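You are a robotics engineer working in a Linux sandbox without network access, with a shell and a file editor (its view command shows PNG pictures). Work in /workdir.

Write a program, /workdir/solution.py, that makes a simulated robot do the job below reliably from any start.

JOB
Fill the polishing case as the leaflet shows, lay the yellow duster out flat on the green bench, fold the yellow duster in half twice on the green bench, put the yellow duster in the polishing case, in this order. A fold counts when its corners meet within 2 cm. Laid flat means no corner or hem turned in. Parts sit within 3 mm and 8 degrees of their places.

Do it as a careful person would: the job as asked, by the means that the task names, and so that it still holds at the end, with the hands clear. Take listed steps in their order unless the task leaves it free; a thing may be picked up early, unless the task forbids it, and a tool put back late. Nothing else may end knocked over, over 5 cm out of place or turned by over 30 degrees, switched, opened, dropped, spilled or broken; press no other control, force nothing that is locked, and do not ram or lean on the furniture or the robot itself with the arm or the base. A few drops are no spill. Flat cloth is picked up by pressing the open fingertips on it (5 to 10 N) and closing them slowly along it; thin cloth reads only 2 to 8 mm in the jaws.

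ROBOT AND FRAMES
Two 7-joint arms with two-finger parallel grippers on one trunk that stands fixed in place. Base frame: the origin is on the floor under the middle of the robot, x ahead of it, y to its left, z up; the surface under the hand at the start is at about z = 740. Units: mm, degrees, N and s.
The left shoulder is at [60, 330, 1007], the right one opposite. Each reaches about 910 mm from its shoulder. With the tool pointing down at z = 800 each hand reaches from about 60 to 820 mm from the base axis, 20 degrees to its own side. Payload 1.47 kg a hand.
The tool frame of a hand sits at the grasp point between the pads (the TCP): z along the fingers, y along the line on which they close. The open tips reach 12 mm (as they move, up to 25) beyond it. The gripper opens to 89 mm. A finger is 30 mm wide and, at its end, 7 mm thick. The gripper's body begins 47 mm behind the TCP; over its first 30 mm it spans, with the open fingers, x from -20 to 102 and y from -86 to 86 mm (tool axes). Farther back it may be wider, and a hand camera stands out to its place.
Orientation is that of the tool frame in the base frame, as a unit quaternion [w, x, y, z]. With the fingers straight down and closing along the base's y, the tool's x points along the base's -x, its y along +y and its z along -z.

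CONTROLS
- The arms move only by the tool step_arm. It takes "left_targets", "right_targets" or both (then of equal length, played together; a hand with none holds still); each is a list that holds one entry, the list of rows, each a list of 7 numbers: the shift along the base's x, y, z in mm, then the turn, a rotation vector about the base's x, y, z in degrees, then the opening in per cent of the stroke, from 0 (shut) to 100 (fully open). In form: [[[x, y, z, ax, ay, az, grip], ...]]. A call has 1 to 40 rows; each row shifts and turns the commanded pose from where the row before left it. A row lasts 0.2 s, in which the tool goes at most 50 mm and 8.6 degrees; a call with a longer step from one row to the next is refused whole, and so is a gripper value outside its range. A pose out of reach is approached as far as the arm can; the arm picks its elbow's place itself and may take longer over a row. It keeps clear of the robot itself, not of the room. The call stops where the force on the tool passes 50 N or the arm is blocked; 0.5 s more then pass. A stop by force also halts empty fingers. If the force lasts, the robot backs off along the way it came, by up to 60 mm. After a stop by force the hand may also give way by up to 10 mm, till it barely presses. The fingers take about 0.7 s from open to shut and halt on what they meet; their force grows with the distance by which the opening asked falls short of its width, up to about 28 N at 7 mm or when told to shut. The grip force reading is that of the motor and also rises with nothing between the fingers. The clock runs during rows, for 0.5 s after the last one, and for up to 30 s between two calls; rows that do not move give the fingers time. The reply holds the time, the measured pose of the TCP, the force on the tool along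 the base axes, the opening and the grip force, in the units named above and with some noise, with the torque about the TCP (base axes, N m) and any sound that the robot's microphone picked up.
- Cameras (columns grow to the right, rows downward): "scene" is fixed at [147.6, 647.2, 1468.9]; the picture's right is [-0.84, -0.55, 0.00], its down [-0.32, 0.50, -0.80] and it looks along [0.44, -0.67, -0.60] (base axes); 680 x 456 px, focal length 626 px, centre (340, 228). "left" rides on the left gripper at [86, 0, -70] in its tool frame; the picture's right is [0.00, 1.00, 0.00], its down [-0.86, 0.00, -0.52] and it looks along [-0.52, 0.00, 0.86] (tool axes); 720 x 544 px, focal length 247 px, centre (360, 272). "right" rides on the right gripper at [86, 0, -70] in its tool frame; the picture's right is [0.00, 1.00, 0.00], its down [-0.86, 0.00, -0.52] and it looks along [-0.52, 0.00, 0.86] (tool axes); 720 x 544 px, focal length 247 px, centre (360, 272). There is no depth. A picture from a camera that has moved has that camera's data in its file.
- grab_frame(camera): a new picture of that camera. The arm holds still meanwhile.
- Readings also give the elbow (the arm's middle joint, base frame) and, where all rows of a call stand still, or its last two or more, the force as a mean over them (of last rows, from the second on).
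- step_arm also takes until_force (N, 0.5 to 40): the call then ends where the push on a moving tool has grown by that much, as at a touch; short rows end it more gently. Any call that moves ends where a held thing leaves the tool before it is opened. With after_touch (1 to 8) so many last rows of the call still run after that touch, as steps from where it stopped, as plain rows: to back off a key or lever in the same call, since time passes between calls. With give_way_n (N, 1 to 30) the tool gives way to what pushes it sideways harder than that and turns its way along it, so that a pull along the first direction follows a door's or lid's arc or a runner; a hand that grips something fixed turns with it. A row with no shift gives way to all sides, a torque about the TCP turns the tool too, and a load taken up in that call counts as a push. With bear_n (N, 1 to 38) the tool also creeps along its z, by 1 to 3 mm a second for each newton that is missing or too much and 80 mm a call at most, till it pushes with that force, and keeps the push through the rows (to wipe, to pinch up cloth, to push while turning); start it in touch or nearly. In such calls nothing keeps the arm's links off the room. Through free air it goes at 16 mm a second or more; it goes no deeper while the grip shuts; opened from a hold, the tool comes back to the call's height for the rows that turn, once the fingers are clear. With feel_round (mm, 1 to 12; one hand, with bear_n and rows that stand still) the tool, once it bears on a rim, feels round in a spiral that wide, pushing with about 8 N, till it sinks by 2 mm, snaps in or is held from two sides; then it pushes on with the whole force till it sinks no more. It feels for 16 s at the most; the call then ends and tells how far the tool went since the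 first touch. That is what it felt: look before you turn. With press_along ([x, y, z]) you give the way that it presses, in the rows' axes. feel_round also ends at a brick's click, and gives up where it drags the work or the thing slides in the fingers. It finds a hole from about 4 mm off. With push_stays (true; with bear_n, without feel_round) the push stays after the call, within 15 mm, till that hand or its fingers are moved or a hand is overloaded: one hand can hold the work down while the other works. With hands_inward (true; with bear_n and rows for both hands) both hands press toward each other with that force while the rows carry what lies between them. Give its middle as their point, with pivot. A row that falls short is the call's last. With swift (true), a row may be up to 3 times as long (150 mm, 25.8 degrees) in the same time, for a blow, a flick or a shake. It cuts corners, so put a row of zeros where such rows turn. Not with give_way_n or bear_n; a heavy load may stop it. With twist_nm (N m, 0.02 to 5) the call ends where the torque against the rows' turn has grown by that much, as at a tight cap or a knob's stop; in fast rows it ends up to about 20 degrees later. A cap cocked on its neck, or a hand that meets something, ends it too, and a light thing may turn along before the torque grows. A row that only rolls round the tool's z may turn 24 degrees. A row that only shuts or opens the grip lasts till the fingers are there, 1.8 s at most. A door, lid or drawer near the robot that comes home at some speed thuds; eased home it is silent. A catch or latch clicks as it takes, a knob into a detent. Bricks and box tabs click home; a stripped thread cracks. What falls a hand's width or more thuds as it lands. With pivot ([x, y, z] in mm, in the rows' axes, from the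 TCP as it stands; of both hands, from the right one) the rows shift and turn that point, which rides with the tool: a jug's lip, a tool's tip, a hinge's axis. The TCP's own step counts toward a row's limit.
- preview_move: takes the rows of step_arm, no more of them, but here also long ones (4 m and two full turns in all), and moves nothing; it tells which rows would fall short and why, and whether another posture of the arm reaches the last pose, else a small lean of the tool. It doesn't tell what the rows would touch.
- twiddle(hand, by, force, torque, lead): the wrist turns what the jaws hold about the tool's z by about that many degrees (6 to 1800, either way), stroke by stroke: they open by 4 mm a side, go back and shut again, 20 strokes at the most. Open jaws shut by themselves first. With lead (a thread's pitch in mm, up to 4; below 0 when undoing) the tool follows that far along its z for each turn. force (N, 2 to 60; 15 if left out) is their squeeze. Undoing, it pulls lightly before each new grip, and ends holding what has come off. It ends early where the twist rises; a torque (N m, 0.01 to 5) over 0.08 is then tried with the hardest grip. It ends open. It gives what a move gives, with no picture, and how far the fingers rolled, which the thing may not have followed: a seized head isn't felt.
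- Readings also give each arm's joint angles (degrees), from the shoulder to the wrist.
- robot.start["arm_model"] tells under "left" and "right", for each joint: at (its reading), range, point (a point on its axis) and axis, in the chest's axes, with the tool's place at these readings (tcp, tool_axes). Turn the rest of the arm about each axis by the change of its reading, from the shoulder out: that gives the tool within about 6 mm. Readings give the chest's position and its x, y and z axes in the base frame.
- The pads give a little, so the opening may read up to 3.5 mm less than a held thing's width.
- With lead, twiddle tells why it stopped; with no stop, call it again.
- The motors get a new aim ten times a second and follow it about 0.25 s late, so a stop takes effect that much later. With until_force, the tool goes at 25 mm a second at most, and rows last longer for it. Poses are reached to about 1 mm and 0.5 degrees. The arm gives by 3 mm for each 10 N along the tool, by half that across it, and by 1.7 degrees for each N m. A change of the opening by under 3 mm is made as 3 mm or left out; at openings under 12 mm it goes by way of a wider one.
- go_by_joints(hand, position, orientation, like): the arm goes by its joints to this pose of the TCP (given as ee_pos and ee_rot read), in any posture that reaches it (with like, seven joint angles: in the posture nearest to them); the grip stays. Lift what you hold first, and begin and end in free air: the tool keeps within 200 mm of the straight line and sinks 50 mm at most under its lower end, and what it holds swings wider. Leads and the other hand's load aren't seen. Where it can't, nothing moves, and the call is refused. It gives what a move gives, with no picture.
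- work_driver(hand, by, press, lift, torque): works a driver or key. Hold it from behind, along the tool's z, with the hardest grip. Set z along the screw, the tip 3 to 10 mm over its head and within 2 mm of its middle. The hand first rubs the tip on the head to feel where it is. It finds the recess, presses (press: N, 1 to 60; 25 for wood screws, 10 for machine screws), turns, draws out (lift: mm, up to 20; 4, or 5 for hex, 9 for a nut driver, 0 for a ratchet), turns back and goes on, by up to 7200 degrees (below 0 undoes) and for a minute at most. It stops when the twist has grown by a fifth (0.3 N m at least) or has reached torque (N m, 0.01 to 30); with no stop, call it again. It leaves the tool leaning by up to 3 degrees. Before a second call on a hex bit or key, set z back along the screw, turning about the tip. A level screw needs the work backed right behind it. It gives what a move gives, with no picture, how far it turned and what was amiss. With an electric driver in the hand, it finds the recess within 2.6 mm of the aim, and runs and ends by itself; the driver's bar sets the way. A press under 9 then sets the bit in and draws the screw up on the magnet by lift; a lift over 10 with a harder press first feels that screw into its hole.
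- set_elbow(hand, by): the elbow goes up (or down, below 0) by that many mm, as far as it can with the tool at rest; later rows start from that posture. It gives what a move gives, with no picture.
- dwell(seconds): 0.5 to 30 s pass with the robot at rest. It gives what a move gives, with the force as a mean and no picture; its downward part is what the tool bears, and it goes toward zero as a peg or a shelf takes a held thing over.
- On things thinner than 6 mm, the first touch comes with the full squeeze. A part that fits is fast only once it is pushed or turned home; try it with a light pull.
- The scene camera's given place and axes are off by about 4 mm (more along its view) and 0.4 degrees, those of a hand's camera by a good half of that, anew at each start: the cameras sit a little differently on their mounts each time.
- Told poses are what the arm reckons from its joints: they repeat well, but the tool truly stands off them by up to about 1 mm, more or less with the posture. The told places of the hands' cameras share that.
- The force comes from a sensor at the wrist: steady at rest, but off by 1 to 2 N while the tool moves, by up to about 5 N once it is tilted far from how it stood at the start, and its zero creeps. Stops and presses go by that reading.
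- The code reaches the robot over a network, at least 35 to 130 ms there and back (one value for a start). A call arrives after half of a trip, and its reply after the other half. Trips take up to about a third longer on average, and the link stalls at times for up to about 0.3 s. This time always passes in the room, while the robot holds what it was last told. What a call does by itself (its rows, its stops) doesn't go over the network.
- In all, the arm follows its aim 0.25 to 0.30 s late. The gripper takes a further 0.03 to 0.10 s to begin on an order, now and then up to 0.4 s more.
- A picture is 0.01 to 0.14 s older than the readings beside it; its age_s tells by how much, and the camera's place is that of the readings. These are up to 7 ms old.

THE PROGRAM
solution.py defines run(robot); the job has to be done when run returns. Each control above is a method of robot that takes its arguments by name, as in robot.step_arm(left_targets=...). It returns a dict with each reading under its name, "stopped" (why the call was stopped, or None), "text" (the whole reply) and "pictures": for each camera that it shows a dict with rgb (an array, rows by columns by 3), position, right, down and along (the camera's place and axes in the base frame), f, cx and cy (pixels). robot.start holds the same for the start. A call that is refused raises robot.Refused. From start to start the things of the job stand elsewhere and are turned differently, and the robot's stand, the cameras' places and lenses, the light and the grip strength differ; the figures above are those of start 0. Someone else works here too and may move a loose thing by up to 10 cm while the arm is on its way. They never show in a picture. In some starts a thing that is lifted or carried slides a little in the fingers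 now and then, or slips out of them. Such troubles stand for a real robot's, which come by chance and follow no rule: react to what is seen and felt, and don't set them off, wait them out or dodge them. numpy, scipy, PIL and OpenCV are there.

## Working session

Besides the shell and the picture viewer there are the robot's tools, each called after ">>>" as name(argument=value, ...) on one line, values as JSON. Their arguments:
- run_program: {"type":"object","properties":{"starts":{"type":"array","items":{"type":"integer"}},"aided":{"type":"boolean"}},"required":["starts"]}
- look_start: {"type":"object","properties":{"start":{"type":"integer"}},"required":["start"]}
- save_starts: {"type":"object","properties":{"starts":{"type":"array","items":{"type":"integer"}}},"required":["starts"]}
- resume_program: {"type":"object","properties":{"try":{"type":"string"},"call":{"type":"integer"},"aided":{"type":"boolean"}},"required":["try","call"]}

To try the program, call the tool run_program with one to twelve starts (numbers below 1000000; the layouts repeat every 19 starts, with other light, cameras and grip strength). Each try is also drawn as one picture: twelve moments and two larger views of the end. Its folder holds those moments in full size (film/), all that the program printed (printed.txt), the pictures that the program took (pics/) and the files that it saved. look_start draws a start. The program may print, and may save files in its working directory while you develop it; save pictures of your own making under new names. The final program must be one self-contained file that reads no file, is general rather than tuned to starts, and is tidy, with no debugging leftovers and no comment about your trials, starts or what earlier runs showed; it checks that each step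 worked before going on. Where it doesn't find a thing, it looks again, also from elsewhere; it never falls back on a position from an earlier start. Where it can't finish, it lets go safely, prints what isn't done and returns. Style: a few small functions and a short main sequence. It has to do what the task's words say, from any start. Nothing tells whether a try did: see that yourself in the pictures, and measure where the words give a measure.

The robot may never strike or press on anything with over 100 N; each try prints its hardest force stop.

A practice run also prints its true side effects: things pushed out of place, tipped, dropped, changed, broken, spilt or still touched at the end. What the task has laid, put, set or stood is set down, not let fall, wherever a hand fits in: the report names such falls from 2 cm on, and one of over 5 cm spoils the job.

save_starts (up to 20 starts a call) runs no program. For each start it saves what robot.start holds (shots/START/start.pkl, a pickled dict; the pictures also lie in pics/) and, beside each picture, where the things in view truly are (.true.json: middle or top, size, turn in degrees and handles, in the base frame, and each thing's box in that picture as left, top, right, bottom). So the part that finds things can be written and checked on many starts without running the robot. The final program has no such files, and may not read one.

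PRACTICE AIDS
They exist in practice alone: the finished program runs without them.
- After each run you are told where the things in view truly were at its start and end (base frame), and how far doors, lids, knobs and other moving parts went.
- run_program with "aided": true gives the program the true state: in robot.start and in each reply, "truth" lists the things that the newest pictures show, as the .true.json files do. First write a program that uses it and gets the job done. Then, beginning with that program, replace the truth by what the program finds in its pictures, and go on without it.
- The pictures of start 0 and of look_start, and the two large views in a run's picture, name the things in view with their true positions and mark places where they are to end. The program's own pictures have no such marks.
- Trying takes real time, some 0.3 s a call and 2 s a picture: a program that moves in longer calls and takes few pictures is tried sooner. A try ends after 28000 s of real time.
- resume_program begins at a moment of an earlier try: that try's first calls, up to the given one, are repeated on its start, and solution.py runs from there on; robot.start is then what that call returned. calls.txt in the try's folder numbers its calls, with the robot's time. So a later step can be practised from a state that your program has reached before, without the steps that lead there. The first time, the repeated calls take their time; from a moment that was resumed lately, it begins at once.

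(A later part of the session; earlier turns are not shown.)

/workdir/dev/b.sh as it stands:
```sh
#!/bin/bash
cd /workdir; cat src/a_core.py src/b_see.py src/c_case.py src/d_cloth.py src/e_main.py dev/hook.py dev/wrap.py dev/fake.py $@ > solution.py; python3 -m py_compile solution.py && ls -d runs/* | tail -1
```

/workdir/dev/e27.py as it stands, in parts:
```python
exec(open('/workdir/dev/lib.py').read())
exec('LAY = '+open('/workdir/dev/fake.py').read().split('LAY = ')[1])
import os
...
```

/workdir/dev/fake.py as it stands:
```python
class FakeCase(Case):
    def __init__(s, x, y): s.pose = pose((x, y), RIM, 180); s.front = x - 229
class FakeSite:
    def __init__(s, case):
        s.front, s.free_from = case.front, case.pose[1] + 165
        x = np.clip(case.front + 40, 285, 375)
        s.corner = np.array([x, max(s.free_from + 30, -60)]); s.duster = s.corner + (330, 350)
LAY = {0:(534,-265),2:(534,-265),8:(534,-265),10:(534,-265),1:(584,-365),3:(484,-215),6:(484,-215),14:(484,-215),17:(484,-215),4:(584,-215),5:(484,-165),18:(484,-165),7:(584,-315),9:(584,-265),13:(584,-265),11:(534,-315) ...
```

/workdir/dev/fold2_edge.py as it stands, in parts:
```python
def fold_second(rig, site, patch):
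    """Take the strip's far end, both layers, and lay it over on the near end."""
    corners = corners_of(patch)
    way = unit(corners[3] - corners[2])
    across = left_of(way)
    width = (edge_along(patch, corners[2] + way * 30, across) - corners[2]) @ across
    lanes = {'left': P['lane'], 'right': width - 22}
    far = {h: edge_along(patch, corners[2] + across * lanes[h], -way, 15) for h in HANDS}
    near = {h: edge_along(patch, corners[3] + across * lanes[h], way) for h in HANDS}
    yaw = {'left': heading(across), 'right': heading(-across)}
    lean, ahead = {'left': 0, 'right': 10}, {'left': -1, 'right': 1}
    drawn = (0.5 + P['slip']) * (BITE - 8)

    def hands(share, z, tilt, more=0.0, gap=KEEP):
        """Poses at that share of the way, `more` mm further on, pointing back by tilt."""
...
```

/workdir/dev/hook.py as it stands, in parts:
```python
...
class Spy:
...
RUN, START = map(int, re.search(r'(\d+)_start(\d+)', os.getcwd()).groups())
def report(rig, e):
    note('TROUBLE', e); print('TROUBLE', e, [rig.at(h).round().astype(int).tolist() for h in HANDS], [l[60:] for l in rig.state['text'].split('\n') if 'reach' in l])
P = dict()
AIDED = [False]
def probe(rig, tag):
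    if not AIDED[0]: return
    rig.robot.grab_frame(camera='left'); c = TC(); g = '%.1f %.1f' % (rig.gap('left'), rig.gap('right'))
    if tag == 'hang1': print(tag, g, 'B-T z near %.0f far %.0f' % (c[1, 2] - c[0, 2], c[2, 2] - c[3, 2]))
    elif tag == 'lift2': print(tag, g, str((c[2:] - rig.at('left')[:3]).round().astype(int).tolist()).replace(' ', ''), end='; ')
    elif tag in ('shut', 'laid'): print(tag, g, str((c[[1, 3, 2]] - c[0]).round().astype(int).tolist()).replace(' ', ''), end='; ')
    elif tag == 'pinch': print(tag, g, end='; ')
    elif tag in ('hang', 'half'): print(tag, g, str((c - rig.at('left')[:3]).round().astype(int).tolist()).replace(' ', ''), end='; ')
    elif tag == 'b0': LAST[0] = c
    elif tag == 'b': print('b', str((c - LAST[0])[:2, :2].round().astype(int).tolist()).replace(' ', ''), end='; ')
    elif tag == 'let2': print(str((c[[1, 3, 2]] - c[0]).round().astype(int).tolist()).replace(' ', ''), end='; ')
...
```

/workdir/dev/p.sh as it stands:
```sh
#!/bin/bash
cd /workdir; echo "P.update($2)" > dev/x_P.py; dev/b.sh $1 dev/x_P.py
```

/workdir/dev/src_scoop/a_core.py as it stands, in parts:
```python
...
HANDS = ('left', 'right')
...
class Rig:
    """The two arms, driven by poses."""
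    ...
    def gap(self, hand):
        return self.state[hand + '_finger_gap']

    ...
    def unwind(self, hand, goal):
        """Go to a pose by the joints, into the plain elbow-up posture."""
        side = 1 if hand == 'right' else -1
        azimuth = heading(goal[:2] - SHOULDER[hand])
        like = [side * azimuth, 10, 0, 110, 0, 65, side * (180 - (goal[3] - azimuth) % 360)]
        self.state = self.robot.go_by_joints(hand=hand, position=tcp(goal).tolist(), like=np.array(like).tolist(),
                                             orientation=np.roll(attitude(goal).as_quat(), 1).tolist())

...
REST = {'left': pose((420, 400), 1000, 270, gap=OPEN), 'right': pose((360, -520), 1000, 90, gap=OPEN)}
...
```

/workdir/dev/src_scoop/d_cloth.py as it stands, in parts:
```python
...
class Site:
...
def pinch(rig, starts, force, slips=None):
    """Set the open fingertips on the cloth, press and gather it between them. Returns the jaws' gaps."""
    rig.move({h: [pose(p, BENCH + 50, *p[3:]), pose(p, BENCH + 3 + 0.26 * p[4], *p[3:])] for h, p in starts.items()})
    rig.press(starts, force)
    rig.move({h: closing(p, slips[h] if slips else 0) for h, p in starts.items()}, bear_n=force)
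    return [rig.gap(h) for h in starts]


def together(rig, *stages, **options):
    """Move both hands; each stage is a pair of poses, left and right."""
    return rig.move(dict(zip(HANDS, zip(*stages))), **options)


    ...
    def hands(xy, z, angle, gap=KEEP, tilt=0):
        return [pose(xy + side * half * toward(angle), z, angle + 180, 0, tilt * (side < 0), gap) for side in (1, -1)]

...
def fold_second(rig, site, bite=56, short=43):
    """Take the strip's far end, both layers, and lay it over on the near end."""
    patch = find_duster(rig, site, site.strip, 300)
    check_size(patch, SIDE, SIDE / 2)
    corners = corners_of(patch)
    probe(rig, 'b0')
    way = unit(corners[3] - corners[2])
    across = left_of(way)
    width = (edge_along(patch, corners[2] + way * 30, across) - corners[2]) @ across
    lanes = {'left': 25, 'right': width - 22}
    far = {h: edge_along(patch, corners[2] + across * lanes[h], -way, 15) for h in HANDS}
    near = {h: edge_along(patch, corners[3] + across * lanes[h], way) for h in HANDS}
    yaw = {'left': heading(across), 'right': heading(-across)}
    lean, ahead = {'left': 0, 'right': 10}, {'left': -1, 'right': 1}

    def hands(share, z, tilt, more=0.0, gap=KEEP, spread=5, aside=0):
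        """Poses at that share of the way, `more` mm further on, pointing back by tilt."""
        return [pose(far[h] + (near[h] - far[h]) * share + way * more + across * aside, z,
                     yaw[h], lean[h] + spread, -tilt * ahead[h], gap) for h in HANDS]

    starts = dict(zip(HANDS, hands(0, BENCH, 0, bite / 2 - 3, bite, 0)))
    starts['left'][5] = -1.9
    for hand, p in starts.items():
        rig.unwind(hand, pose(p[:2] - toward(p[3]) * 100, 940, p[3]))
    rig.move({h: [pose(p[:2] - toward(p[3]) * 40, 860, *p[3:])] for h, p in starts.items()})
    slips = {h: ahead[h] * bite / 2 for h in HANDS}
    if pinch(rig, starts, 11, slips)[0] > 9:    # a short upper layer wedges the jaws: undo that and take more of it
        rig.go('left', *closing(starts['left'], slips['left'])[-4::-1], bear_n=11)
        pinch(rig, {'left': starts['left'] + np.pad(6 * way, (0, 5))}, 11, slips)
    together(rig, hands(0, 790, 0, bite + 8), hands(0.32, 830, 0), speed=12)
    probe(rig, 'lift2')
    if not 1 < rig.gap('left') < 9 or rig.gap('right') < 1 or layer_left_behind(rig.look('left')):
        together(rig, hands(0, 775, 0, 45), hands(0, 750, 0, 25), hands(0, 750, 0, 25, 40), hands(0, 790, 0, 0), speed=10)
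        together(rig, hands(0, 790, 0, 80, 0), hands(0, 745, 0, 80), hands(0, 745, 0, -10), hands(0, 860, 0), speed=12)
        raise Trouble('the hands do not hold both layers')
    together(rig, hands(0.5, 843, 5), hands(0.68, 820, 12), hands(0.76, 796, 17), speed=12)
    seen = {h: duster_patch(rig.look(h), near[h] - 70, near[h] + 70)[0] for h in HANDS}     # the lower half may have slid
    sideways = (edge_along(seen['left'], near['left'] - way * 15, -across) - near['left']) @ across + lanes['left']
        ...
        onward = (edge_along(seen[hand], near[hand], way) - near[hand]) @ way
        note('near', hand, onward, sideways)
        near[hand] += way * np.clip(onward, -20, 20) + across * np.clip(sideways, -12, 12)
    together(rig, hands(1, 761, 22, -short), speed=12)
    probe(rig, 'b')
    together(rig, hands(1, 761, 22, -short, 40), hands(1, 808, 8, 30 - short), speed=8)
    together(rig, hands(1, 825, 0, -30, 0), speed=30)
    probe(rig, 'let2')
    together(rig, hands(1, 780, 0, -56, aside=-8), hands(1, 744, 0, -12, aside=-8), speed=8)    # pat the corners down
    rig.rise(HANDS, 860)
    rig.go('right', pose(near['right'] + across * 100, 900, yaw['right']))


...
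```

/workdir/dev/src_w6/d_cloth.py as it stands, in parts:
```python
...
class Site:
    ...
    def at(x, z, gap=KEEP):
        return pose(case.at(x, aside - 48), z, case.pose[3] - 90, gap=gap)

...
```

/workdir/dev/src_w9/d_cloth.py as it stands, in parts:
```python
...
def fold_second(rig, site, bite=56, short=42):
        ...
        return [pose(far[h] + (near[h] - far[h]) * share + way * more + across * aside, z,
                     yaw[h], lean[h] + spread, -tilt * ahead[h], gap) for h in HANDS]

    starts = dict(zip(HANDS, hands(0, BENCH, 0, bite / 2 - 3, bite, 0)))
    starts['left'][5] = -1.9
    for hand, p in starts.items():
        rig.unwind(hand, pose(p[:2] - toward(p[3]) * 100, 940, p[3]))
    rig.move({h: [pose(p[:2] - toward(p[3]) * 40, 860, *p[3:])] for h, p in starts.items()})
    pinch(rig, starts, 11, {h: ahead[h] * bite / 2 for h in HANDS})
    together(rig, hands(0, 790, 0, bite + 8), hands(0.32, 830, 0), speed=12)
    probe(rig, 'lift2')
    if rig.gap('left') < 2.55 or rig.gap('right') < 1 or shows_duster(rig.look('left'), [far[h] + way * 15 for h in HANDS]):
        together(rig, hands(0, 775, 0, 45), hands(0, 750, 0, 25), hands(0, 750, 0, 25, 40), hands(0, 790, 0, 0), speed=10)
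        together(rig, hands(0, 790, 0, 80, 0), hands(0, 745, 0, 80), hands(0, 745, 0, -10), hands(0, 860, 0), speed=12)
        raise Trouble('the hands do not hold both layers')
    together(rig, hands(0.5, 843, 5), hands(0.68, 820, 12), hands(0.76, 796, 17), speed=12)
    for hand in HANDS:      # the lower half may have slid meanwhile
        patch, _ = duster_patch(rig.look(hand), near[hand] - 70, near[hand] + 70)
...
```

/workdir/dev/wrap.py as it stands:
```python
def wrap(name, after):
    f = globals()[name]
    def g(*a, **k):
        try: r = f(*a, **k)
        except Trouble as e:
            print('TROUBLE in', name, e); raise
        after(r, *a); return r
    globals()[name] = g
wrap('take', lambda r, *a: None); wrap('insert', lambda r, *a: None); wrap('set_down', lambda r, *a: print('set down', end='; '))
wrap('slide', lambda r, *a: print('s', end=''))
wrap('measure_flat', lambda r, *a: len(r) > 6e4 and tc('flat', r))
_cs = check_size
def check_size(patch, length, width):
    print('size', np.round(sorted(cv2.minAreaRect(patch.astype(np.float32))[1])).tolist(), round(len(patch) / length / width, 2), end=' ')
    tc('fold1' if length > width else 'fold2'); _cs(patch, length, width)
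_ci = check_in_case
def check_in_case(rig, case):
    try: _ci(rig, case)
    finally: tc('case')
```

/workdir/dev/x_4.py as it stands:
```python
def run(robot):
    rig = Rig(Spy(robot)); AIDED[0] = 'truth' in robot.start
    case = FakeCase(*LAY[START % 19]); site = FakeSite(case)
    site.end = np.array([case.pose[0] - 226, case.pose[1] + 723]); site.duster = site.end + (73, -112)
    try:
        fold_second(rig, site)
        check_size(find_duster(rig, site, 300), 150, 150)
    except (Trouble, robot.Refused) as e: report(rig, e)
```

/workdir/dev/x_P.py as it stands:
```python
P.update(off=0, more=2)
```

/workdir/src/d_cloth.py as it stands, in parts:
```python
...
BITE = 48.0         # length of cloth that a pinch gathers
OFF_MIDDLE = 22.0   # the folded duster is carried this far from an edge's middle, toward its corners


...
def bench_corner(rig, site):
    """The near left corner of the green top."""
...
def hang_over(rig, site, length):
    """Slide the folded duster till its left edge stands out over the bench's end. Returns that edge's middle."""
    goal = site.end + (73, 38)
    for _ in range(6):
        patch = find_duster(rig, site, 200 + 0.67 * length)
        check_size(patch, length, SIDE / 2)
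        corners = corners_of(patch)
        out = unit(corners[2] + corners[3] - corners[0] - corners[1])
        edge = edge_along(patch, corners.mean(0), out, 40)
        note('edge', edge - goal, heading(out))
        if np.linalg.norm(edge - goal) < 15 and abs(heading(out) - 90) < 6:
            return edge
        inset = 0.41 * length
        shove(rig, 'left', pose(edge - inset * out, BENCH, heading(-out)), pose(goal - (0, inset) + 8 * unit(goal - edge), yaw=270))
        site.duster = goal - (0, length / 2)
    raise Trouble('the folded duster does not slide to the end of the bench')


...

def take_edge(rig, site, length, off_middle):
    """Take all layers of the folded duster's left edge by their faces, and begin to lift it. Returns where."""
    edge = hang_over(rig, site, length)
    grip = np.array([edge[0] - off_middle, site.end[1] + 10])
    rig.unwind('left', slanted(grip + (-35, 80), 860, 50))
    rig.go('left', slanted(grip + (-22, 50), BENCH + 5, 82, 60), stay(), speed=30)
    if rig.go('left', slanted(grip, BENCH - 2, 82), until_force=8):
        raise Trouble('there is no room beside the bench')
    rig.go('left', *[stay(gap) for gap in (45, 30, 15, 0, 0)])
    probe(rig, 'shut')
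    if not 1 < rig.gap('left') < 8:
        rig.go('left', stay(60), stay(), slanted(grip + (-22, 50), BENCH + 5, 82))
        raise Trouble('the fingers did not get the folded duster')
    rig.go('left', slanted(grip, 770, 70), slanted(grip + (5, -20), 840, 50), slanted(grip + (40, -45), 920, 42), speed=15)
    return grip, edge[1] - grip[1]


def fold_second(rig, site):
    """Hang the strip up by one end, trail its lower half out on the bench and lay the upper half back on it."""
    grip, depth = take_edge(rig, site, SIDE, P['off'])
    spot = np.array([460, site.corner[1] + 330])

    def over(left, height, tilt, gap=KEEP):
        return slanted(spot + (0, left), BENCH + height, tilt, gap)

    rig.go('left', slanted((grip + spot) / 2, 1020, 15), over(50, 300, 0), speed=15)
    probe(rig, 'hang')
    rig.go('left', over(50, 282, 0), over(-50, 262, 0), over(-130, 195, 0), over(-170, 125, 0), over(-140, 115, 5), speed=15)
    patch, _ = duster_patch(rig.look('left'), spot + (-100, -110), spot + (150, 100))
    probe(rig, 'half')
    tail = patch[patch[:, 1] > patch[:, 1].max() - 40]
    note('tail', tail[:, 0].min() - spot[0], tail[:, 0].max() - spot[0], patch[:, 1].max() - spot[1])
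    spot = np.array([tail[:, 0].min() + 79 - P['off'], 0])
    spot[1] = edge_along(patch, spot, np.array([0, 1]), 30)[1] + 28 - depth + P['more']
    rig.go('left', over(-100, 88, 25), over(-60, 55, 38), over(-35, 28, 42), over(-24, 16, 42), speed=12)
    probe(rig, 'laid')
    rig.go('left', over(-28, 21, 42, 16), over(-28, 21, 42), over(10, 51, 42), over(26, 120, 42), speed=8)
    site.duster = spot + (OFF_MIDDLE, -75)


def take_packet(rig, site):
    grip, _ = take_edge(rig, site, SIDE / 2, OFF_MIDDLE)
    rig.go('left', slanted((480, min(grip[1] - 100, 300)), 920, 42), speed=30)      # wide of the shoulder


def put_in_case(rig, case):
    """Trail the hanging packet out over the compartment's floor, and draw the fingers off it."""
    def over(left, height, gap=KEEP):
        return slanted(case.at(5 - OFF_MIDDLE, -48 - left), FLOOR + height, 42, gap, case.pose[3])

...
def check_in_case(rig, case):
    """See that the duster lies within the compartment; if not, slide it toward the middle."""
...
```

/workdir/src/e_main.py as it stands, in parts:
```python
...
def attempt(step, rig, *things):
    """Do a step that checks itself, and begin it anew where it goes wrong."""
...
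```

>>> resume_program(try="188_start40", call=59, aided=true)

```text
start 40: the program ran to its end; ended at 168 s after 21 calls; force stops 0; side effects: none; picture: runs/189_start40/film.png
truly, at the start (base frame, mm): white compound bar middle [389.0, -290.0, 783.0], turned 0.0 degrees; red compound bar middle [366.0, -218.0, 783.0], turned 150.0 degrees; blue compound bar middle [371.0, -341.0, 783.0], turned 42.0 degrees; hard buffing wheel middle [327.0, -404.0, 758.0], turned 8.0 degrees; yellow duster middle [691.0, 271.0, 753.0], its own corners [[583.0, 189.0, 741.0], [800.0, 207.0, 741.0], [787.0, 363.0, 741.0], [585.0, 349.0, 741.0]], 39% lying open; green bench top [695.0, -192.0, 740.0], turned -90.0 degrees; polishing case top [534.0, -218.0, 758.0], turned -90.0 degrees; polishing case middle [534.0, -265.0, 779.0], turned -90.0 degrees; polishing board middle [492.0, -265.0, 746.0], turned -90.0 degrees
truly, at the end (base frame, mm): white compound bar middle [389.0, -290.0, 783.0], turned 0.0 degrees; red compound bar middle [366.0, -218.0, 783.0], turned 150.0 degrees; blue compound bar middle [371.0, -341.0, 783.0], turned 42.0 degrees; hard buffing wheel middle [327.0, -404.0, 758.0], turned 8.0 degrees; yellow duster middle [452.0, 218.0, 744.0], its own corners [[375.0, 290.0, 741.0], [384.0, 284.0, 742.0], [379.0, 290.0, 743.0], [376.0, 279.0, 744.0]], 27% lying open; green bench top [695.0, -192.0, 740.0], turned -90.0 degrees; polishing case top [534.0, -218.0, 758.0], turned -90.0 degrees; polishing case middle [534.0, -265.0, 779.0], turned -90.0 degrees; polishing board middle [492.0, -265.0, 746.0], turned -90.0 degrees
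truly, parts that move: brown carton right bottom flap turns from 90 (shut) to 0 (open) degrees: -0 at the start, -0 to -0 on the way, -0 at the end; brown carton back bottom flap turns from 90 (shut) to 0 (open) degrees: 0 at the start, 0 to 0 on the way, 0 at the end; brown carton right wall turns from 90 (shut) to 0 (open) degrees: 2 at the start, 2 to 2 on the way, 2 at the end; brown carton back wall turns from 90 (shut) to 0 (open) degrees: 178 at the start, 178 to 178 on the way, 178 at the end; brown carton right top flap turns from 90 (shut) to 0 (open) degrees: -0 at the start, -0 to -0 on the way, -0 at the end
size [158.0, 316.0] 1.01 fold1 bottom-top near (8, -9) far (1, -2) len 304
shut 1.9 88.7 [[9,7,-1],[9,296,-7],[11,300,-17]]; hang 1.9 88.7 [[-83,-16,-296],[-68,-4,-287],[-74,5,13],[-76,-1,6]]; half 1.9 88.7 [[-86,157,-113],[-76,151,-108],[-74,6,12],[-76,2,5]]; laid 1.9 88.7 [[9,-6,5],[3,-11,15],[5,-4,19]]; size [161.0, 164.0] 1.08 fold2 spread 11 B1,T2,B2-T1 [[9,-6,1],[1,-11,3],[4,0,2]]
```

```bash
cd /workdir; dev/p.sh dev/x_4.py "off=-25, more=2"
```

```text
runs/189_start40
```

>>> resume_program(try="188_start40", call=59, aided=true)

```text
start 40: the program ran to its end; ended at 167 s after 21 calls; force stops 0; side effects: none; picture: runs/190_start40/film.png
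truly, at the start (base frame, mm): white compound bar middle [389.0, -290.0, 783.0], turned 0.0 degrees; red compound bar middle [366.0, -218.0, 783.0], turned 150.0 degrees; blue compound bar middle [371.0, -341.0, 783.0], turned 42.0 degrees; hard buffing wheel middle [327.0, -404.0, 758.0], turned 8.0 degrees; yellow duster middle [691.0, 271.0, 753.0], its own corners [[583.0, 189.0, 741.0], [800.0, 207.0, 741.0], [787.0, 363.0, 741.0], [585.0, 349.0, 741.0]], 39% lying open; green bench top [695.0, -192.0, 740.0], turned -90.0 degrees; polishing case top [534.0, -218.0, 758.0], turned -90.0 degrees; polishing case middle [534.0, -265.0, 779.0], turned -90.0 degrees; polishing board middle [492.0, -265.0, 746.0], turned -90.0 degrees
truly, at the end (base frame, mm): white compound bar middle [389.0, -290.0, 783.0], turned 0.0 degrees; red compound bar middle [366.0, -218.0, 783.0], turned 150.0 degrees; blue compound bar middle [371.0, -341.0, 783.0], turned 42.0 degrees; hard buffing wheel middle [327.0, -404.0, 758.0], turned 8.0 degrees; yellow duster middle [440.0, 220.0, 744.0], its own corners [[361.0, 287.0, 741.0], [370.0, 285.0, 742.0], [370.0, 294.0, 742.0], [365.0, 283.0, 744.0]], 28% lying open; green bench top [695.0, -192.0, 740.0], turned -90.0 degrees; polishing case top [534.0, -218.0, 758.0], turned -90.0 degrees; polishing case middle [534.0, -265.0, 779.0], turned -90.0 degrees; polishing board middle [492.0, -265.0, 746.0], turned -90.0 degrees
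truly, parts that move: brown carton right bottom flap turns from 90 (shut) to 0 (open) degrees: -0 at the start, -0 to -0 on the way, -0 at the end; brown carton back bottom flap turns from 90 (shut) to 0 (open) degrees: 0 at the start, 0 to 0 on the way, 0 at the end; brown carton right wall turns from 90 (shut) to 0 (open) degrees: 2 at the start, 2 to 2 on the way, 2 at the end; brown carton back wall turns from 90 (shut) to 0 (open) degrees: 178 at the start, 178 to 178 on the way, 178 at the end; brown carton right top flap turns from 90 (shut) to 0 (open) degrees: -0 at the start, -0 to -0 on the way, -0 at the end; brown carton back top flap turns from 90 (shut) to 0 (open) degrees: 0 at the start, 0 to 0 on the way, 0 at the end
size [159.0, 318.0] 1.01 fold1 bottom-top near (8, -9) far (1, -2) len 304
shut 2.5 88.7 [[9,7,-1],[6,300,-7],[8,303,-16]]; hang 2.5 88.7 [[-86,1,-298],[-72,10,-290],[-40,69,0],[-47,66,-10]]; half 2.5 88.7 [[-98,156,-114],[-88,153,-111],[-100,0,7],[-30,-56,-34]]; laid 2.5 88.7 [[9,-2,1],[6,-3,4],[9,8,5]]; size [160.0, 166.0] 1.08 fold2 spread 12 B1,T2,B2-T1 [[9,-2,1],[4,-4,3],[9,7,1]]
```

```bash
cd /workdir; cat > dev/f2.py <<'E'
# last pictures of fold-2 runs, one row each
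import cv2,glob,sys,numpy as np
rows=[]
for r in sys.argv[1:]:
    fs=[f for f in sorted(glob.glob(f'runs/{r}*/pics/*_left.png'))]
    ims=[cv2.imread(fs[i]) for i in (-5,-4,-2,-1)]
    ims=[ims[0][60:400,170:510],ims[1][60:400,120:460],ims[2][60:400,230:570],cv2.resize(ims[3][80:280,260:460],(340,340),interpolation=cv2.INTER_CUBIC)]
    row=np.ascontiguousarray(np.hstack(ims)); cv2.putText(row,r,(5,14),0,0.5,(0,0,255),1); rows.append(row)
cv2.imwrite('dev/a.png',np.vstack(rows))
E
python3 dev/f2.py 189 190
```

```text
(no output)
```

View /workdir/dev/a.png

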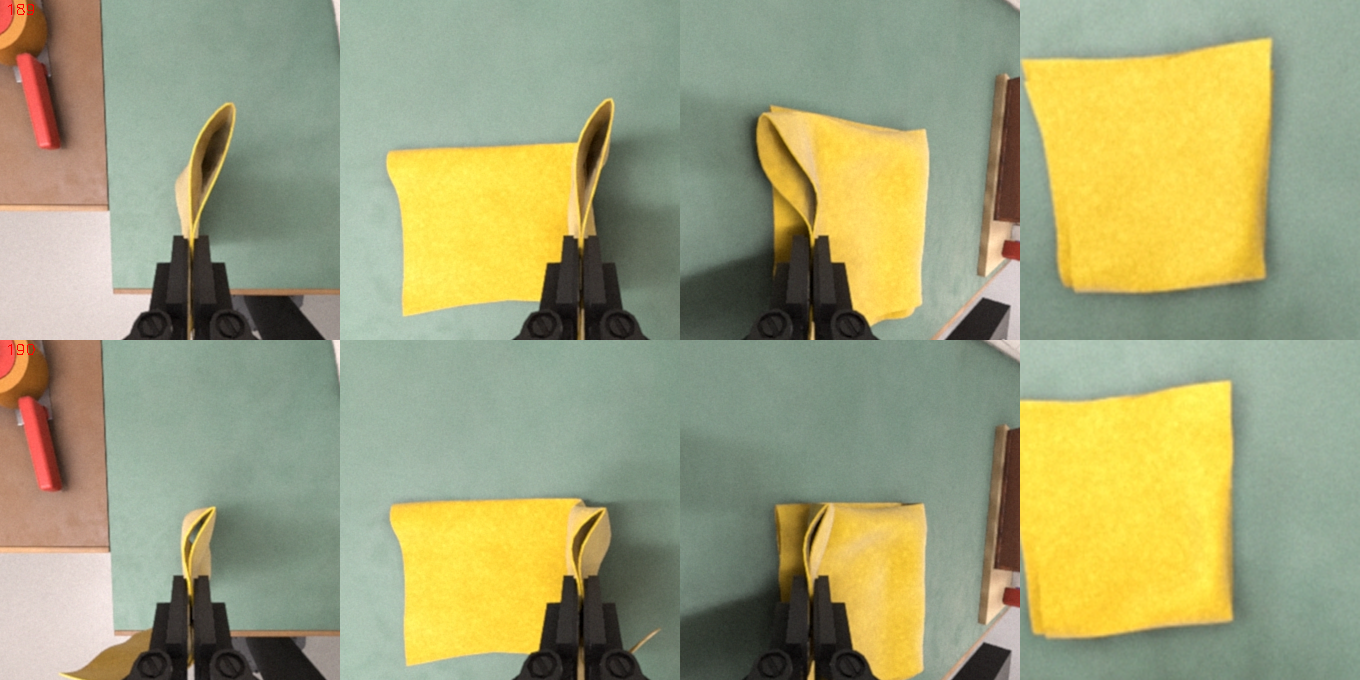

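```bash
cd /workdir; python3 - <<'E'
p='src/d_cloth.py'; s=open(p).read()
s=s.replace("OFF_MIDDLE = 22.0   # the folded duster is carried this far from an edge's middle, toward its corners\n","")
s=s.replace("def take_edge(rig, site, length, off_middle):","def take_edge(rig, site, length):").replace("edge[0] - off_middle, site.end[1] + 10])","edge[0], site.end[1] + 10])")
s=s.replace("SIDE / 2, OFF_MIDDLE)","SIDE / 2)").replace("SIDE, P['off'])","SIDE)")
s=s.replace("tail[:, 0].min() + 79 - P['off'], 0]","tail[:, 0].min() + 80, 0]").replace("+ 28 - depth + P['more']","+ 30 - depth")
s=s.replace("spot + (OFF_MIDDLE, -75)","spot - (0, 75)").replace("case.at(5 - OFF_MIDDLE, -48 - left)","case.at(3, -48 - left)")
s=s.replace("goal = site.end + (73, 38)","goal = site.end + (75, 38)")
open(p,'w').write(s)
E
grep -n OFF_MID src/*; cat > dev/x_3.py <<'E'
def run(robot):
    rig = Rig(Spy(robot)); AIDED[0] = 'truth' in robot.start
    case = FakeCase(*LAY[START % 19]); site = FakeSite(case)
    try:
        for hand in HANDS: rig.unwind(hand, REST[hand])
        attempt(fold_first, rig, site)
        site.end = bench_corner(rig, site)
        fold_second(rig, site)
        take_packet(rig, site)
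        put_in_case(rig, case)
        check_in_case(rig, case)
    except (Trouble, robot.Refused) as e: report(rig, e)
E
python3 - <<'E'
p='/workdir/dev/hook.py'; s=open(p).read()
s=s.replace("elif tag in ('hang', 'half'): print(tag, g, str((c - rig.at('left')[:3])","elif tag == 'half': pass\n    elif tag == 'hang': print(tag, g, str((c[2:] - rig.at('left')[:3])")
s=s.replace("elif tag in ('shut', 'laid'): print(tag, g, str((c[[1, 3, 2]] - c[0]).round().astype(int).tolist()).replace(' ', ''), end='; ')","elif tag == 'shut': print(tag, g[:4], end='; ')\n    elif tag == 'laid': print(tag, str((c[[1, 3, 2]] - c[0]).round().astype(int).tolist()).replace(' ', ''), end='; ')")
open(p,'w').write(s)
E
dev/b.sh dev/x_3.py
```

```text
runs/190_start40
```

>>> run_program(starts=[54,26,62,77], aided=true)

```text
start 54: the program ran to its end; ended at 263 s after 139 calls; force stops 0; side effects: none; picture: runs/191_start54/film.png
truly, at the start (base frame, mm): white compound bar middle [254.0, -163.0, 783.0], turned -33.0 degrees; red compound bar middle [274.0, -208.0, 783.0], turned -90.0 degrees; blue compound bar middle [259.0, -423.0, 783.0], turned -118.0 degrees; hard buffing wheel middle [269.0, -290.0, 762.0], turned 18.0 degrees; yellow duster middle [614.0, 292.0, 753.0], its own corners [[521.0, 194.0, 741.0], [732.0, 246.0, 741.0], [694.0, 398.0, 741.0], [498.0, 352.0, 741.0]], 40% lying open; green bench top [595.0, -192.0, 740.0], turned -90.0 degrees; polishing case top [434.0, -217.0, 758.0], turned -90.0 degrees; polishing case middle [434.0, -265.0, 779.0], turned -90.0 degrees; polishing board middle [392.0, -265.0, 746.0], turned -90.0 degrees; polishing leaflet middle [685.0, -280.0, 873.0], turned -97.0 degrees
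truly, at the end (base frame, mm): white compound bar middle [254.0, -163.0, 783.0], turned -33.0 degrees; red compound bar middle [274.0, -208.0, 783.0], turned -90.0 degrees; blue compound bar middle [259.0, -423.0, 783.0], turned -118.0 degrees; hard buffing wheel middle [269.0, -290.0, 762.0], turned 18.0 degrees; yellow duster middle [436.0, -217.0, 764.0], its own corners [[374.0, -136.0, 759.0], [394.0, -138.0, 759.0], [374.0, -134.0, 760.0], [361.0, -148.0, 759.0]], 26% lying open; green bench top [595.0, -192.0, 740.0], turned -90.0 degrees; polishing case top [434.0, -217.0, 758.0], turned -90.0 degrees; polishing case middle [434.0, -265.0, 779.0], turned -90.0 degrees; polishing board middle [392.0, -265.0, 746.0], turned -90.0 degrees; polishing leaflet middle [685.0, -280.0, 873.0], turned -97.0 degrees; red tape gun middle [594.0, 579.0, 769.0], turned 10.0 degrees
sssflat seen-true [[1, -3], [2, -1], [0, -1], [0, -2]] area 0.99
pinch 2.4 2.4; size [159.0, 317.0] 1.03 fold1 bottom-top near (9, -8) far (11, -4) len 301
size [160.0, 319.0] 1.02 fold1 bottom-top near (9, -8) far (4, -3) len 302
size [160.0, 318.0] 1.02 fold1 bottom-top near (9, -7) far (4, -3) len 302
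size [160.0, 318.0] 1.02 fold1 bottom-top near (9, -7) far (4, -4) len 302
size [160.0, 318.0] 1.02 fold1 bottom-top near (9, -7) far (4, -4) len 302
size [160.0, 319.0] 1.01 fold1 bottom-top near (8, -8) far (0, -4) len 299
shut 2.4 ; hang 2.0 88.4 [[-70,4,19],[-74,-4,13]]; laid [[22,4,0],[4,-2,23],[9,2,27]]; size [160.0, 164.0] 1.08 fold2 spread 22 B1,T2,B2-T1 [[22,4,0],[1,0,1],[6,8,0]]
size [163.0, 168.0] 1.14 fold2 spread 31 B1,T2,B2-T1 [[23,2,0],[-8,-3,0],[3,7,0]]
size [161.0, 169.0] 1.09 fold2 spread 31 B1,T2,B2-T1 [[23,0,1],[-8,0,5],[4,4,-3]]
shut 3.2 ; laid [[22,-8,10],[-10,-8,8],[2,-1,13]]; case spread 34 B1,T2,B2-T1 [[20,-2,0],[-13,-12,0],[0,2,1]]

start 26: the program ran to its end; ended at 313 s after 151 calls; force stops 0; side effects: none; picture: runs/191_start26/film.png
truly, at the start (base frame, mm): white compound bar middle [397.0, -202.0, 783.0], turned 176.0 degrees; red compound bar middle [410.0, -279.0, 783.0], turned -64.0 degrees; blue compound bar middle [393.0, -362.0, 783.0], turned -172.0 degrees; hard buffing wheel middle [398.0, -419.0, 762.0], turned -7.0 degrees; yellow duster middle [734.0, 222.0, 753.0], its own corners [[621.0, 147.0, 741.0], [839.0, 150.0, 741.0], [836.0, 307.0, 741.0], [635.0, 307.0, 741.0]], 39% lying open; green bench top [745.0, -242.0, 740.0], turned -90.0 degrees; polishing case top [584.0, -267.0, 758.0], turned -90.0 degrees; polishing board middle [542.0, -315.0, 746.0], turned -90.0 degrees; polishing case middle [584.0, -315.0, 779.0], turned -90.0 degrees
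truly, at the end (base frame, mm): white compound bar middle [397.0, -202.0, 783.0], turned 176.0 degrees; red compound bar middle [410.0, -279.0, 783.0], turned -64.0 degrees; blue compound bar middle [393.0, -362.0, 783.0], turned -172.0 degrees; hard buffing wheel middle [398.0, -419.0, 762.0], turned -7.0 degrees; yellow duster middle [581.0, -259.0, 762.0], its own corners [[507.0, -184.0, 759.0], [519.0, -186.0, 760.0], [516.0, -183.0, 761.0], [510.0, -192.0, 761.0]], 27% lying open; green bench top [745.0, -242.0, 740.0], turned -90.0 degrees; polishing case top [584.0, -267.0, 758.0], turned -90.0 degrees; polishing case middle [584.0, -315.0, 779.0], turned -90.0 degrees; polishing board middle [542.0, -315.0, 746.0], turned -90.0 degrees; polishing leaflet middle [872.0, -292.0, 873.0], turned -103.0 degrees
sssflat seen-true [[3, 0], [0, 0], [1, 0], [2, -1]] area 0.98
pinch 7.6 2.1; TROUBLE the pinch did not raise one clean ridge
ssflat seen-true [[2, 0], [1, 0], [0, -1], [3, -1]] area 0.98
pinch 2.1 2.1; size [158.0, 311.0] 1.01 fold1 bottom-top near (5, -9) far (8, -3) len 300
size [156.0, 314.0] 0.99 fold1 bottom-top near (5, -9) far (0, -3) len 302
shut 2.3 ; hang 2.1 88.8 [[-72,5,17],[-75,1,9]]; laid [[14,-1,1],[9,-4,18],[12,2,22]]; size [159.0, 160.0] 1.06 fold2 spread 14 B1,T2,B2-T1 [[14,-1,1],[7,-2,3],[11,6,1]]
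size [159.0, 160.0] 1.02 fold2 spread 15 B1,T2,B2-T1 [[14,-1,4],[7,5,11],[11,3,-1]]
shut 4.4 ; laid [[13,-4,4],[3,-7,8],[11,1,7]]; case spread 12 B1,T2,B2-T1 [[12,-2,1],[3,-8,2],[9,1,2]]

start 62: the program ran to its end; ended at 208 s after 104 calls; force stops 0; side effects: none; picture: runs/191_start62/film.png
truly, at the start (base frame, mm): white compound bar middle [340.0, -250.0, 783.0], turned -78.0 degrees; red compound bar middle [324.0, -108.0, 783.0], turned -90.0 degrees; blue compound bar middle [334.0, -201.0, 783.0], turned -146.0 degrees; hard buffing wheel middle [298.0, -312.0, 762.0], turned 99.0 degrees; yellow duster middle [607.0, 356.0, 753.0], its own corners [[511.0, 260.0, 741.0], [724.0, 306.0, 741.0], [690.0, 459.0, 741.0], [493.0, 420.0, 741.0]], 40% lying open; green bench top [645.0, -92.0, 740.0], turned -90.0 degrees; polishing case top [484.0, -117.0, 758.0], turned -90.0 degrees; polishing case middle [484.0, -165.0, 779.0], turned -90.0 degrees; polishing board middle [442.0, -165.0, 746.0], turned -90.0 degrees; polishing leaflet middle [756.0, -65.0, 873.0], turned -88.0 degrees
truly, at the end (base frame, mm): white compound bar middle [340.0, -250.0, 783.0], turned -78.0 degrees; red compound bar middle [324.0, -108.0, 783.0], turned -90.0 degrees; blue compound bar middle [334.0, -201.0, 783.0], turned -146.0 degrees; hard buffing wheel middle [298.0, -312.0, 762.0], turned 99.0 degrees; yellow duster middle [334.0, 522.0, 743.0], its own corners [[268.0, 589.0, 715.0], [293.0, 587.0, 717.0], [279.0, 590.0, 712.0], [266.0, 591.0, 724.0]], 27% lying open; green bench top [645.0, -92.0, 740.0], turned -90.0 degrees; polishing case top [484.0, -117.0, 758.0], turned -90.0 degrees; red tape gun middle [644.0, 679.0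, 769.0], turned 10.0 degrees; polishing case middle [484.0, -165.0, 779.0], turned -90.0 degrees
sssflat seen-true [[0, 1], [-3, 2], [-3, -2], [0, -1]] area 0.97
pinch 2.4 2.4; size [154.0, 316.0] 0.99 fold1 bottom-top near (11, -10) far (11, -3) len 302
size [155.0, 317.0] 0.98 fold1 bottom-top near (10, -10) far (5, -3) len 302
size [154.0, 318.0] 0.95 fold1 bottom-top near (10, -10) far (-3, -3) len 297
shut 2.4 ; hang 2.4 88.8 [[-53,24,18],[-68,-1,23]]; laid [[26,4,4],[10,-3,28],[23,7,13]]; size [157.0, 160.0] 1.01 fold2 spread 25 B1,T2,B2-T1 [[25,4,0],[4,0,1],[13,9,1]]
size [157.0, 163.0] 1.0 fold2 spread 26 B1,T2,B2-T1 [[25,-1,1],[0,1,8],[10,2,-3]]
shut 12.4; TROUBLE the fingers did not get the folded duster
TROUBLE the fingers did not get the folded duster [[315, 617, 744, 182, -22, 82, 60], [359, -520, 1000, 90, 0, 0, 89]] []

start 77: the program ran to its end; ended at 225 s after 108 calls; force stops 0; side effects: none; picture: runs/191_start77/film.png
truly, at the start (base frame, mm): white compound bar middle [390.0, -189.0, 771.0], turned -172.0 degrees; red compound bar middle [431.0, -245.0, 783.0], turned -28.0 degrees; blue compound bar middle [379.0, -531.0, 771.0], turned -52.0 degrees; hard buffing wheel middle [423.0, -460.0, 762.0], turned -90.0 degrees; yellow duster middle [714.0, 233.0, 753.0], its own corners [[601.0, 157.0, 741.0], [819.0, 162.0, 741.0], [814.0, 319.0, 741.0], [613.0, 317.0, 741.0]], 40% lying open; green bench top [745.0, -292.0, 740.0], turned -90.0 degrees; polishing case top [584.0, -317.0, 758.0], turned -90.0 degrees; polishing board middle [542.0, -365.0, 746.0], turned -90.0 degrees; polishing case middle [584.0, -365.0, 779.0], turned -90.0 degrees; polishing leaflet middle [878.0, -342.0, 873.0], turned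 -88.0 degrees
truly, at the end (base frame, mm): white compound bar middle [390.0, -189.0, 771.0], turned -172.0 degrees; red compound bar middle [431.0, -245.0, 783.0], turned -28.0 degrees; blue compound bar middle [379.0, -531.0, 771.0], turned -52.0 degrees; hard buffing wheel middle [423.0, -460.0, 762.0], turned -90.0 degrees; yellow duster middle [584.0, -308.0, 763.0], its own corners [[513.0, -234.0, 759.0], [518.0, -240.0, 760.0], [533.0, -224.0, 759.0], [514.0, -241.0, 760.0]], 27% lying open; green bench top [745.0, -292.0, 740.0], turned -90.0 degrees; polishing case top [584.0, -317.0, 758.0], turned -90.0 degrees; polishing case middle [584.0, -365.0, 779.0], turned -90.0 degrees; polishing board middle [542.0, -365.0, 746.0], turned -90.0 degrees; polishing leaflet middle [878.0, -342.0, 873.0], turned -88.0 degrees; red tape gun middle [744.0, 479.0, 769.0], turned 10.0 degrees
sssflat seen-true [[3, 2], [-3, 2], [-2, -3], [3, -2]] area 0.96
pinch 2.0 2.7; size [155.0, 312.0] 0.99 fold1 bottom-top near (8, -6) far (9, -4) len 301
size [155.0, 311.0] 0.95 fold1 bottom-top near (9, -5) far (-2, -3) len 296
shut 3.1 ; hang 2.7 88.9 [[-60,8,30],[-74,3,21]]; laid [[10,-6,1],[13,-7,21],[25,-3,30]]; size [156.0, 157.0] 1.02 fold2 spread 22 B1,T2,B2-T1 [[9,-7,1],[7,-6,2],[21,8,0]]
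size [155.0, 159.0] 0.95 fold2 spread 22 B1,T2,B2-T1 [[9,-2,8],[6,1,13],[20,4,-4]]
shut 5.1 ; laid [[1,-15,26],[-6,-17,31],[18,-5,34]]; case spread 26 B1,T2,B2-T1 [[5,-6,1],[1,-7,1],[20,10,0]]
```

```bash
cd /workdir; mkdir -p dev/src_face; cp src/* dev/fake.py dev/hook.py dev/wrap.py dev/src_face/; cp dev/src_scoop/*.py src/; python3 - <<'E'
p='dev/fake.py'; s=open(p).read()
s=s.replace("s.duster = s.corner + (330, 350)","s.duster = s.corner + (330, 350); s.strip = np.array([max(x + 160, 475), max(s.free_from + 65, -25) + 75])")
open(p,'w').write(s)
p='dev/wrap.py'; s=open(p).read()
s+="wrap('pinch', lambda r, rig, *a: print('pinch %.1f %.1f' % (rig.gap('left'), rig.gap('right')), end='; '))\n"
open(p,'w').write(s)
p='src/d_cloth.py'; s=open(p).read()
old=s[s.index("    slips = {h: ahead"):s.index("    together(rig, hands(0, 790, 0, bite + 8)")]
s=s.replace(old,"    pinch(rig, starts, 11, {h: ahead[h] * bite / 2 for h in HANDS})\n")
s=s.replace("lanes = {'left': 25,","lanes = {'left': P['lane'],").replace("{'left': 0, 'right': 10}, {'left': -1","{'left': 0, 'right': P['lean']}, {'left': -1")
s=s.replace("spread=5, aside=0):","spread=5, aside=0.0):").replace("across * aside, z,","across * aside * (h == 'left'), z,").replace("aside=-8","aside=17 - lanes['left']")
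open(p,'w').write(s)
E
grep -n "bite=" src/d_cloth.py; dev/p.sh dev/x_2.py "lane=50, lean=16"
```

```text
191:def fold_second(rig, site, bite=56, short=43):
runs/191_start77
```

>>> resume_program(try="134_start54", call=56, aided=true)

```text
start 54: the program ran to its end; ended at 155 s after 30 calls; force stops 0; side effects: none; picture: runs/192_start54/film.png
truly, at the start (base frame, mm): white compound bar middle [254.0, -163.0, 783.0], turned -33.0 degrees; red compound bar middle [274.0, -208.0, 783.0], turned -90.0 degrees; blue compound bar middle [259.0, -423.0, 783.0], turned -118.0 degrees; hard buffing wheel middle [269.0, -290.0, 762.0], turned 18.0 degrees; yellow duster middle [614.0, 292.0, 753.0], its own corners [[521.0, 194.0, 741.0], [732.0, 246.0, 741.0], [694.0, 398.0, 741.0], [498.0, 352.0, 741.0]], 40% lying open; green bench top [595.0, -192.0, 740.0], turned -90.0 degrees; polishing case top [434.0, -217.0, 758.0], turned -90.0 degrees; polishing case middle [434.0, -265.0, 779.0], turned -90.0 degrees; polishing board middle [392.0, -265.0, 746.0], turned -90.0 degrees; polishing leaflet middle [685.0, -280.0, 873.0], turned -97.0 degrees
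truly, at the end (base frame, mm): white compound bar middle [254.0, -163.0, 783.0], turned -33.0 degrees; red compound bar middle [274.0, -208.0, 783.0], turned -90.0 degrees; blue compound bar middle [259.0, -423.0, 783.0], turned -118.0 degrees; hard buffing wheel middle [269.0, -290.0, 762.0], turned 18.0 degrees; yellow duster middle [336.0, 29.0, 746.0], its own corners [[253.0, 80.0, 741.0], [263.0, 76.0, 741.0], [273.0, 86.0, 760.0], [240.0, 80.0, 751.0]], 29% lying open; green bench top [595.0, -192.0, 740.0], turned -90.0 degrees; polishing case top [434.0, -217.0, 758.0], turned -90.0 degrees; polishing board middle [392.0, -265.0, 746.0], turned -90.0 degrees; polishing case middle [434.0, -265.0, 779.0], turned -90.0 degrees; polishing leaflet middle [685.0, -280.0, 873.0], turned -97.0 degrees
size [160.0, 317.0] 1.03 fold1 bottom-top near (9, -7) far (10, -6) len 303
pinch 3.6 2.4; lift2 3.2 2.4 [[-2,40,17],[14,49,13]]; b [[-8,-1],[-7,0]]; [[11,-5,0],[59,4,3],[43,3,8]]; size [166.0, 174.0] 1.15 fold2 spread 35 B1,T2,B2-T1 [[10,-4,0],[-13,0,10],[20,6,19]]
```

>>> resume_program(try="172_start77", call=245, aided=true)

```text
start 77: the program ran to its end; ended at 472 s after 54 calls; force stops 0; side effects: none; picture: runs/193_start77/film.png
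truly, at the start (base frame, mm): white compound bar middle [390.0, -189.0, 771.0], turned -172.0 degrees; red compound bar middle [431.0, -245.0, 783.0], turned -28.0 degrees; blue compound bar middle [379.0, -531.0, 771.0], turned -52.0 degrees; hard buffing wheel middle [423.0, -460.0, 762.0], turned -90.0 degrees; yellow duster middle [714.0, 233.0, 753.0], its own corners [[601.0, 157.0, 741.0], [819.0, 162.0, 741.0], [814.0, 319.0, 741.0], [613.0, 317.0, 741.0]], 40% lying open; green bench top [745.0, -292.0, 740.0], turned -90.0 degrees; polishing case top [584.0, -317.0, 758.0], turned -90.0 degrees; polishing board middle [542.0, -365.0, 746.0], turned -90.0 degrees; polishing case middle [584.0, -365.0, 779.0], turned -90.0 degrees; polishing leaflet middle [878.0, -342.0, 873.0], turned -88.0 degrees
truly, at the end (base frame, mm): white compound bar middle [524.0, -458.0, 805.0], turned 92.0 degrees; red compound bar middle [564.0, -457.0, 805.0], turned -88.0 degrees; blue compound bar middle [604.0, -455.0, 805.0], turned -88.0 degrees; hard buffing wheel middle [662.0, -454.0, 784.0], turned -65.0 degrees; yellow duster middle [460.0, 9.0, 745.0], its own corners [[372.0, 81.0, 741.0], [383.0, 79.0, 741.0], [404.0, 72.0, 751.0], [384.0, 68.0, 745.0]], 27% lying open; polishing case top [595.0, -310.0, 758.0], turned -88.0 degrees; polishing case middle [597.0, -358.0, 779.0], turned -88.0 degrees; polishing board middle [556.0, -358.0, 746.0], turned -88.0 degrees
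size [158.0, 319.0] 0.99 fold1 bottom-top near (11, -2) far (11, -1) len 302
pinch 7.4 3.5; lift2 6.6 3.5 [[-1,47,-6],[3,47,1]]; TROUBLE the duster has lost its shape
size [159.0, 164.0] 0.52 fold1 bottom-top near (10, 4) far (15, 14) len 18
TROUBLE the duster measures 164 by 159 mm
size [159.0, 165.0] 0.52 fold1 bottom-top near (10, 4) far (15, 14) len 18
TROUBLE the duster measures 165 by 159 mm
size [159.0, 164.0] 0.52 fold1 bottom-top near (10, 4) far (15, 14) len 18
TROUBLE the duster measures 164 by 159 mm
TROUBLE the duster measures 164 by 159 mm [[534, 30, 946, 270, 0, 0, 89], [360, -520, 1000, 90, 0, 0, 89]] []
```

```bash
cd /workdir; cp dev/src_scoop/d_cloth.py src/; python3 - <<'E'
p='src/d_cloth.py'; s=open(p).read()
old=s[s.index("    slips = {h: ahead"):s.index("    together(rig, hands(0, 790, 0, bite + 8)")]
s=s.replace(old,"    pinch(rig, starts, 11, {h: ahead[h] * starts[h][6] / 2 for h in HANDS})\n")
s=s.replace("    starts['left'][5] = -1.9\n","    starts['left'] += (*way * P['lip'] / 2, 0, 0, 0, P['tilt'], -P['lip'])\n")
open(p,'w').write(s)
E
dev/p.sh dev/x_2.py "lip=9, tilt=-1.2"
```

```text
runs/193_start77
```

>>> resume_program(try="134_start54", call=56, aided=true)

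```text
start 54: the program ran to its end; ended at 227 s after 70 calls; force stops 1, the hardest at 50 N; side effects: none; picture: runs/194_start54/film.png
truly, at the start (base frame, mm): white compound bar middle [254.0, -163.0, 783.0], turned -33.0 degrees; red compound bar middle [274.0, -208.0, 783.0], turned -90.0 degrees; blue compound bar middle [259.0, -423.0, 783.0], turned -118.0 degrees; hard buffing wheel middle [269.0, -290.0, 762.0], turned 18.0 degrees; yellow duster middle [614.0, 292.0, 753.0], its own corners [[521.0, 194.0, 741.0], [732.0, 246.0, 741.0], [694.0, 398.0, 741.0], [498.0, 352.0, 741.0]], 40% lying open; green bench top [595.0, -192.0, 740.0], turned -90.0 degrees; polishing case top [434.0, -217.0, 758.0], turned -90.0 degrees; polishing case middle [434.0, -265.0, 779.0], turned -90.0 degrees; polishing board middle [392.0, -265.0, 746.0], turned -90.0 degrees; polishing leaflet middle [685.0, -280.0, 873.0], turned -97.0 degrees
truly, at the end (base frame, mm): white compound bar middle [254.0, -163.0, 783.0], turned -33.0 degrees; red compound bar middle [274.0, -208.0, 783.0], turned -90.0 degrees; blue compound bar middle [259.0, -423.0, 783.0], turned -118.0 degrees; hard buffing wheel middle [269.0, -290.0, 762.0], turned 18.0 degrees; yellow duster middle [446.0, 67.0, 749.0], its own corners [[403.0, 149.0, 741.0], [382.0, 96.0, 741.0], [417.0, 127.0, 755.0], [382.0, 148.0, 752.0]], 26% lying open; green bench top [595.0, -192.0, 740.0], turned -90.0 degrees; polishing case top [434.0, -217.0, 758.0], turned -90.0 degrees; polishing board middle [392.0, -265.0, 746.0], turned -90.0 degrees; polishing case middle [434.0, -265.0, 779.0], turned -90.0 degrees; polishing leaflet middle [687.0, -282.0, 873.0], turned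 -97.0 degrees
size [160.0, 317.0] 1.03 fold1 bottom-top near (9, -7) far (10, -6) len 303
pinch 2.0 2.8; lift2 2.0 2.8 [[53,-38,-80],[-2,31,-4]]; TROUBLE the hands do not hold both layers
size [178.0, 289.0] 0.95 fold1 bottom-top near (-15, -55) far (-23, -48) len 256
TROUBLE in pinch the left hand did not get there: stopped in row 3 (right hand): the force on the tool passed its limit at 50 N (the readings are from after the stop); the commanded pose is now the measured one
TROUBLE the left hand did not get there: stopped in row 3 (right hand): the force on the tool passed its limit at 50 N (the readings are from after the stop); the commanded pose is now the measured one
size [178.0, 289.0] 0.96 fold1 bottom-top near (-15, -55) far (-23, -48) len 256
pinch 2.8 3.2; lift2 2.8 3.2 [[-3,-29,1],[7,28,11]]; b [[1,-5],[3,-8]]; [[-23,-54,0],[-18,-1,14],[40,-31,25]]; size [157.0, 177.0] 1.04 fold2 spread 57 B1,T2,B2-T1 [[-21,-53,0],[-21,-1,11],[14,-22,14]]
```

>>> resume_program(try="172_start77", call=245, aided=true)

```text
start 77: the program ran to its end; ended at 435 s after 30 calls; force stops 0; side effects: none; picture: runs/195_start77/film.png
truly, at the start (base frame, mm): white compound bar middle [390.0, -189.0, 771.0], turned -172.0 degrees; red compound bar middle [431.0, -245.0, 783.0], turned -28.0 degrees; blue compound bar middle [379.0, -531.0, 771.0], turned -52.0 degrees; hard buffing wheel middle [423.0, -460.0, 762.0], turned -90.0 degrees; yellow duster middle [714.0, 233.0, 753.0], its own corners [[601.0, 157.0, 741.0], [819.0, 162.0, 741.0], [814.0, 319.0, 741.0], [613.0, 317.0, 741.0]], 40% lying open; green bench top [745.0, -292.0, 740.0], turned -90.0 degrees; polishing case top [584.0, -317.0, 758.0], turned -90.0 degrees; polishing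 board middle [542.0, -365.0, 746.0], turned -90.0 degrees; polishing case middle [584.0, -365.0, 779.0], turned -90.0 degrees; polishing leaflet middle [878.0, -342.0, 873.0], turned -88.0 degrees
truly, at the end (base frame, mm): red compound bar middle [564.0, -457.0, 805.0], turned -88.0 degrees; blue compound bar middle [604.0, -455.0, 805.0], turned -88.0 degrees; hard buffing wheel middle [662.0, -454.0, 784.0], turned -65.0 degrees; yellow duster middle [435.0, 6.0, 745.0], its own corners [[353.0, 76.0, 741.0], [365.0, 72.0, 741.0], [376.0, 75.0, 745.0], [363.0, 78.0, 746.0]], 28% lying open; green bench top [745.0, -292.0, 740.0], turned -90.0 degrees; polishing case top [595.0, -310.0, 758.0], turned -88.0 degrees; polishing board middle [556.0, -358.0, 746.0], turned -88.0 degrees; polishing case middle [597.0, -358.0, 779.0], turned -88.0 degrees
size [158.0, 319.0] 0.99 fold1 bottom-top near (11, -2) far (11, -1) len 302
pinch 2.7 4.3; lift2 2.7 4.3 [[1,20,-14],[-3,27,0]]; b [[-12,-11],[-11,-10]]; [[12,-3,0],[11,2,11],[35,2,18]]; size [158.0, 162.0] 1.07 fold2 spread 23 B1,T2,B2-T1 [[12,-4,0],[10,2,5],[23,-1,4]]
```

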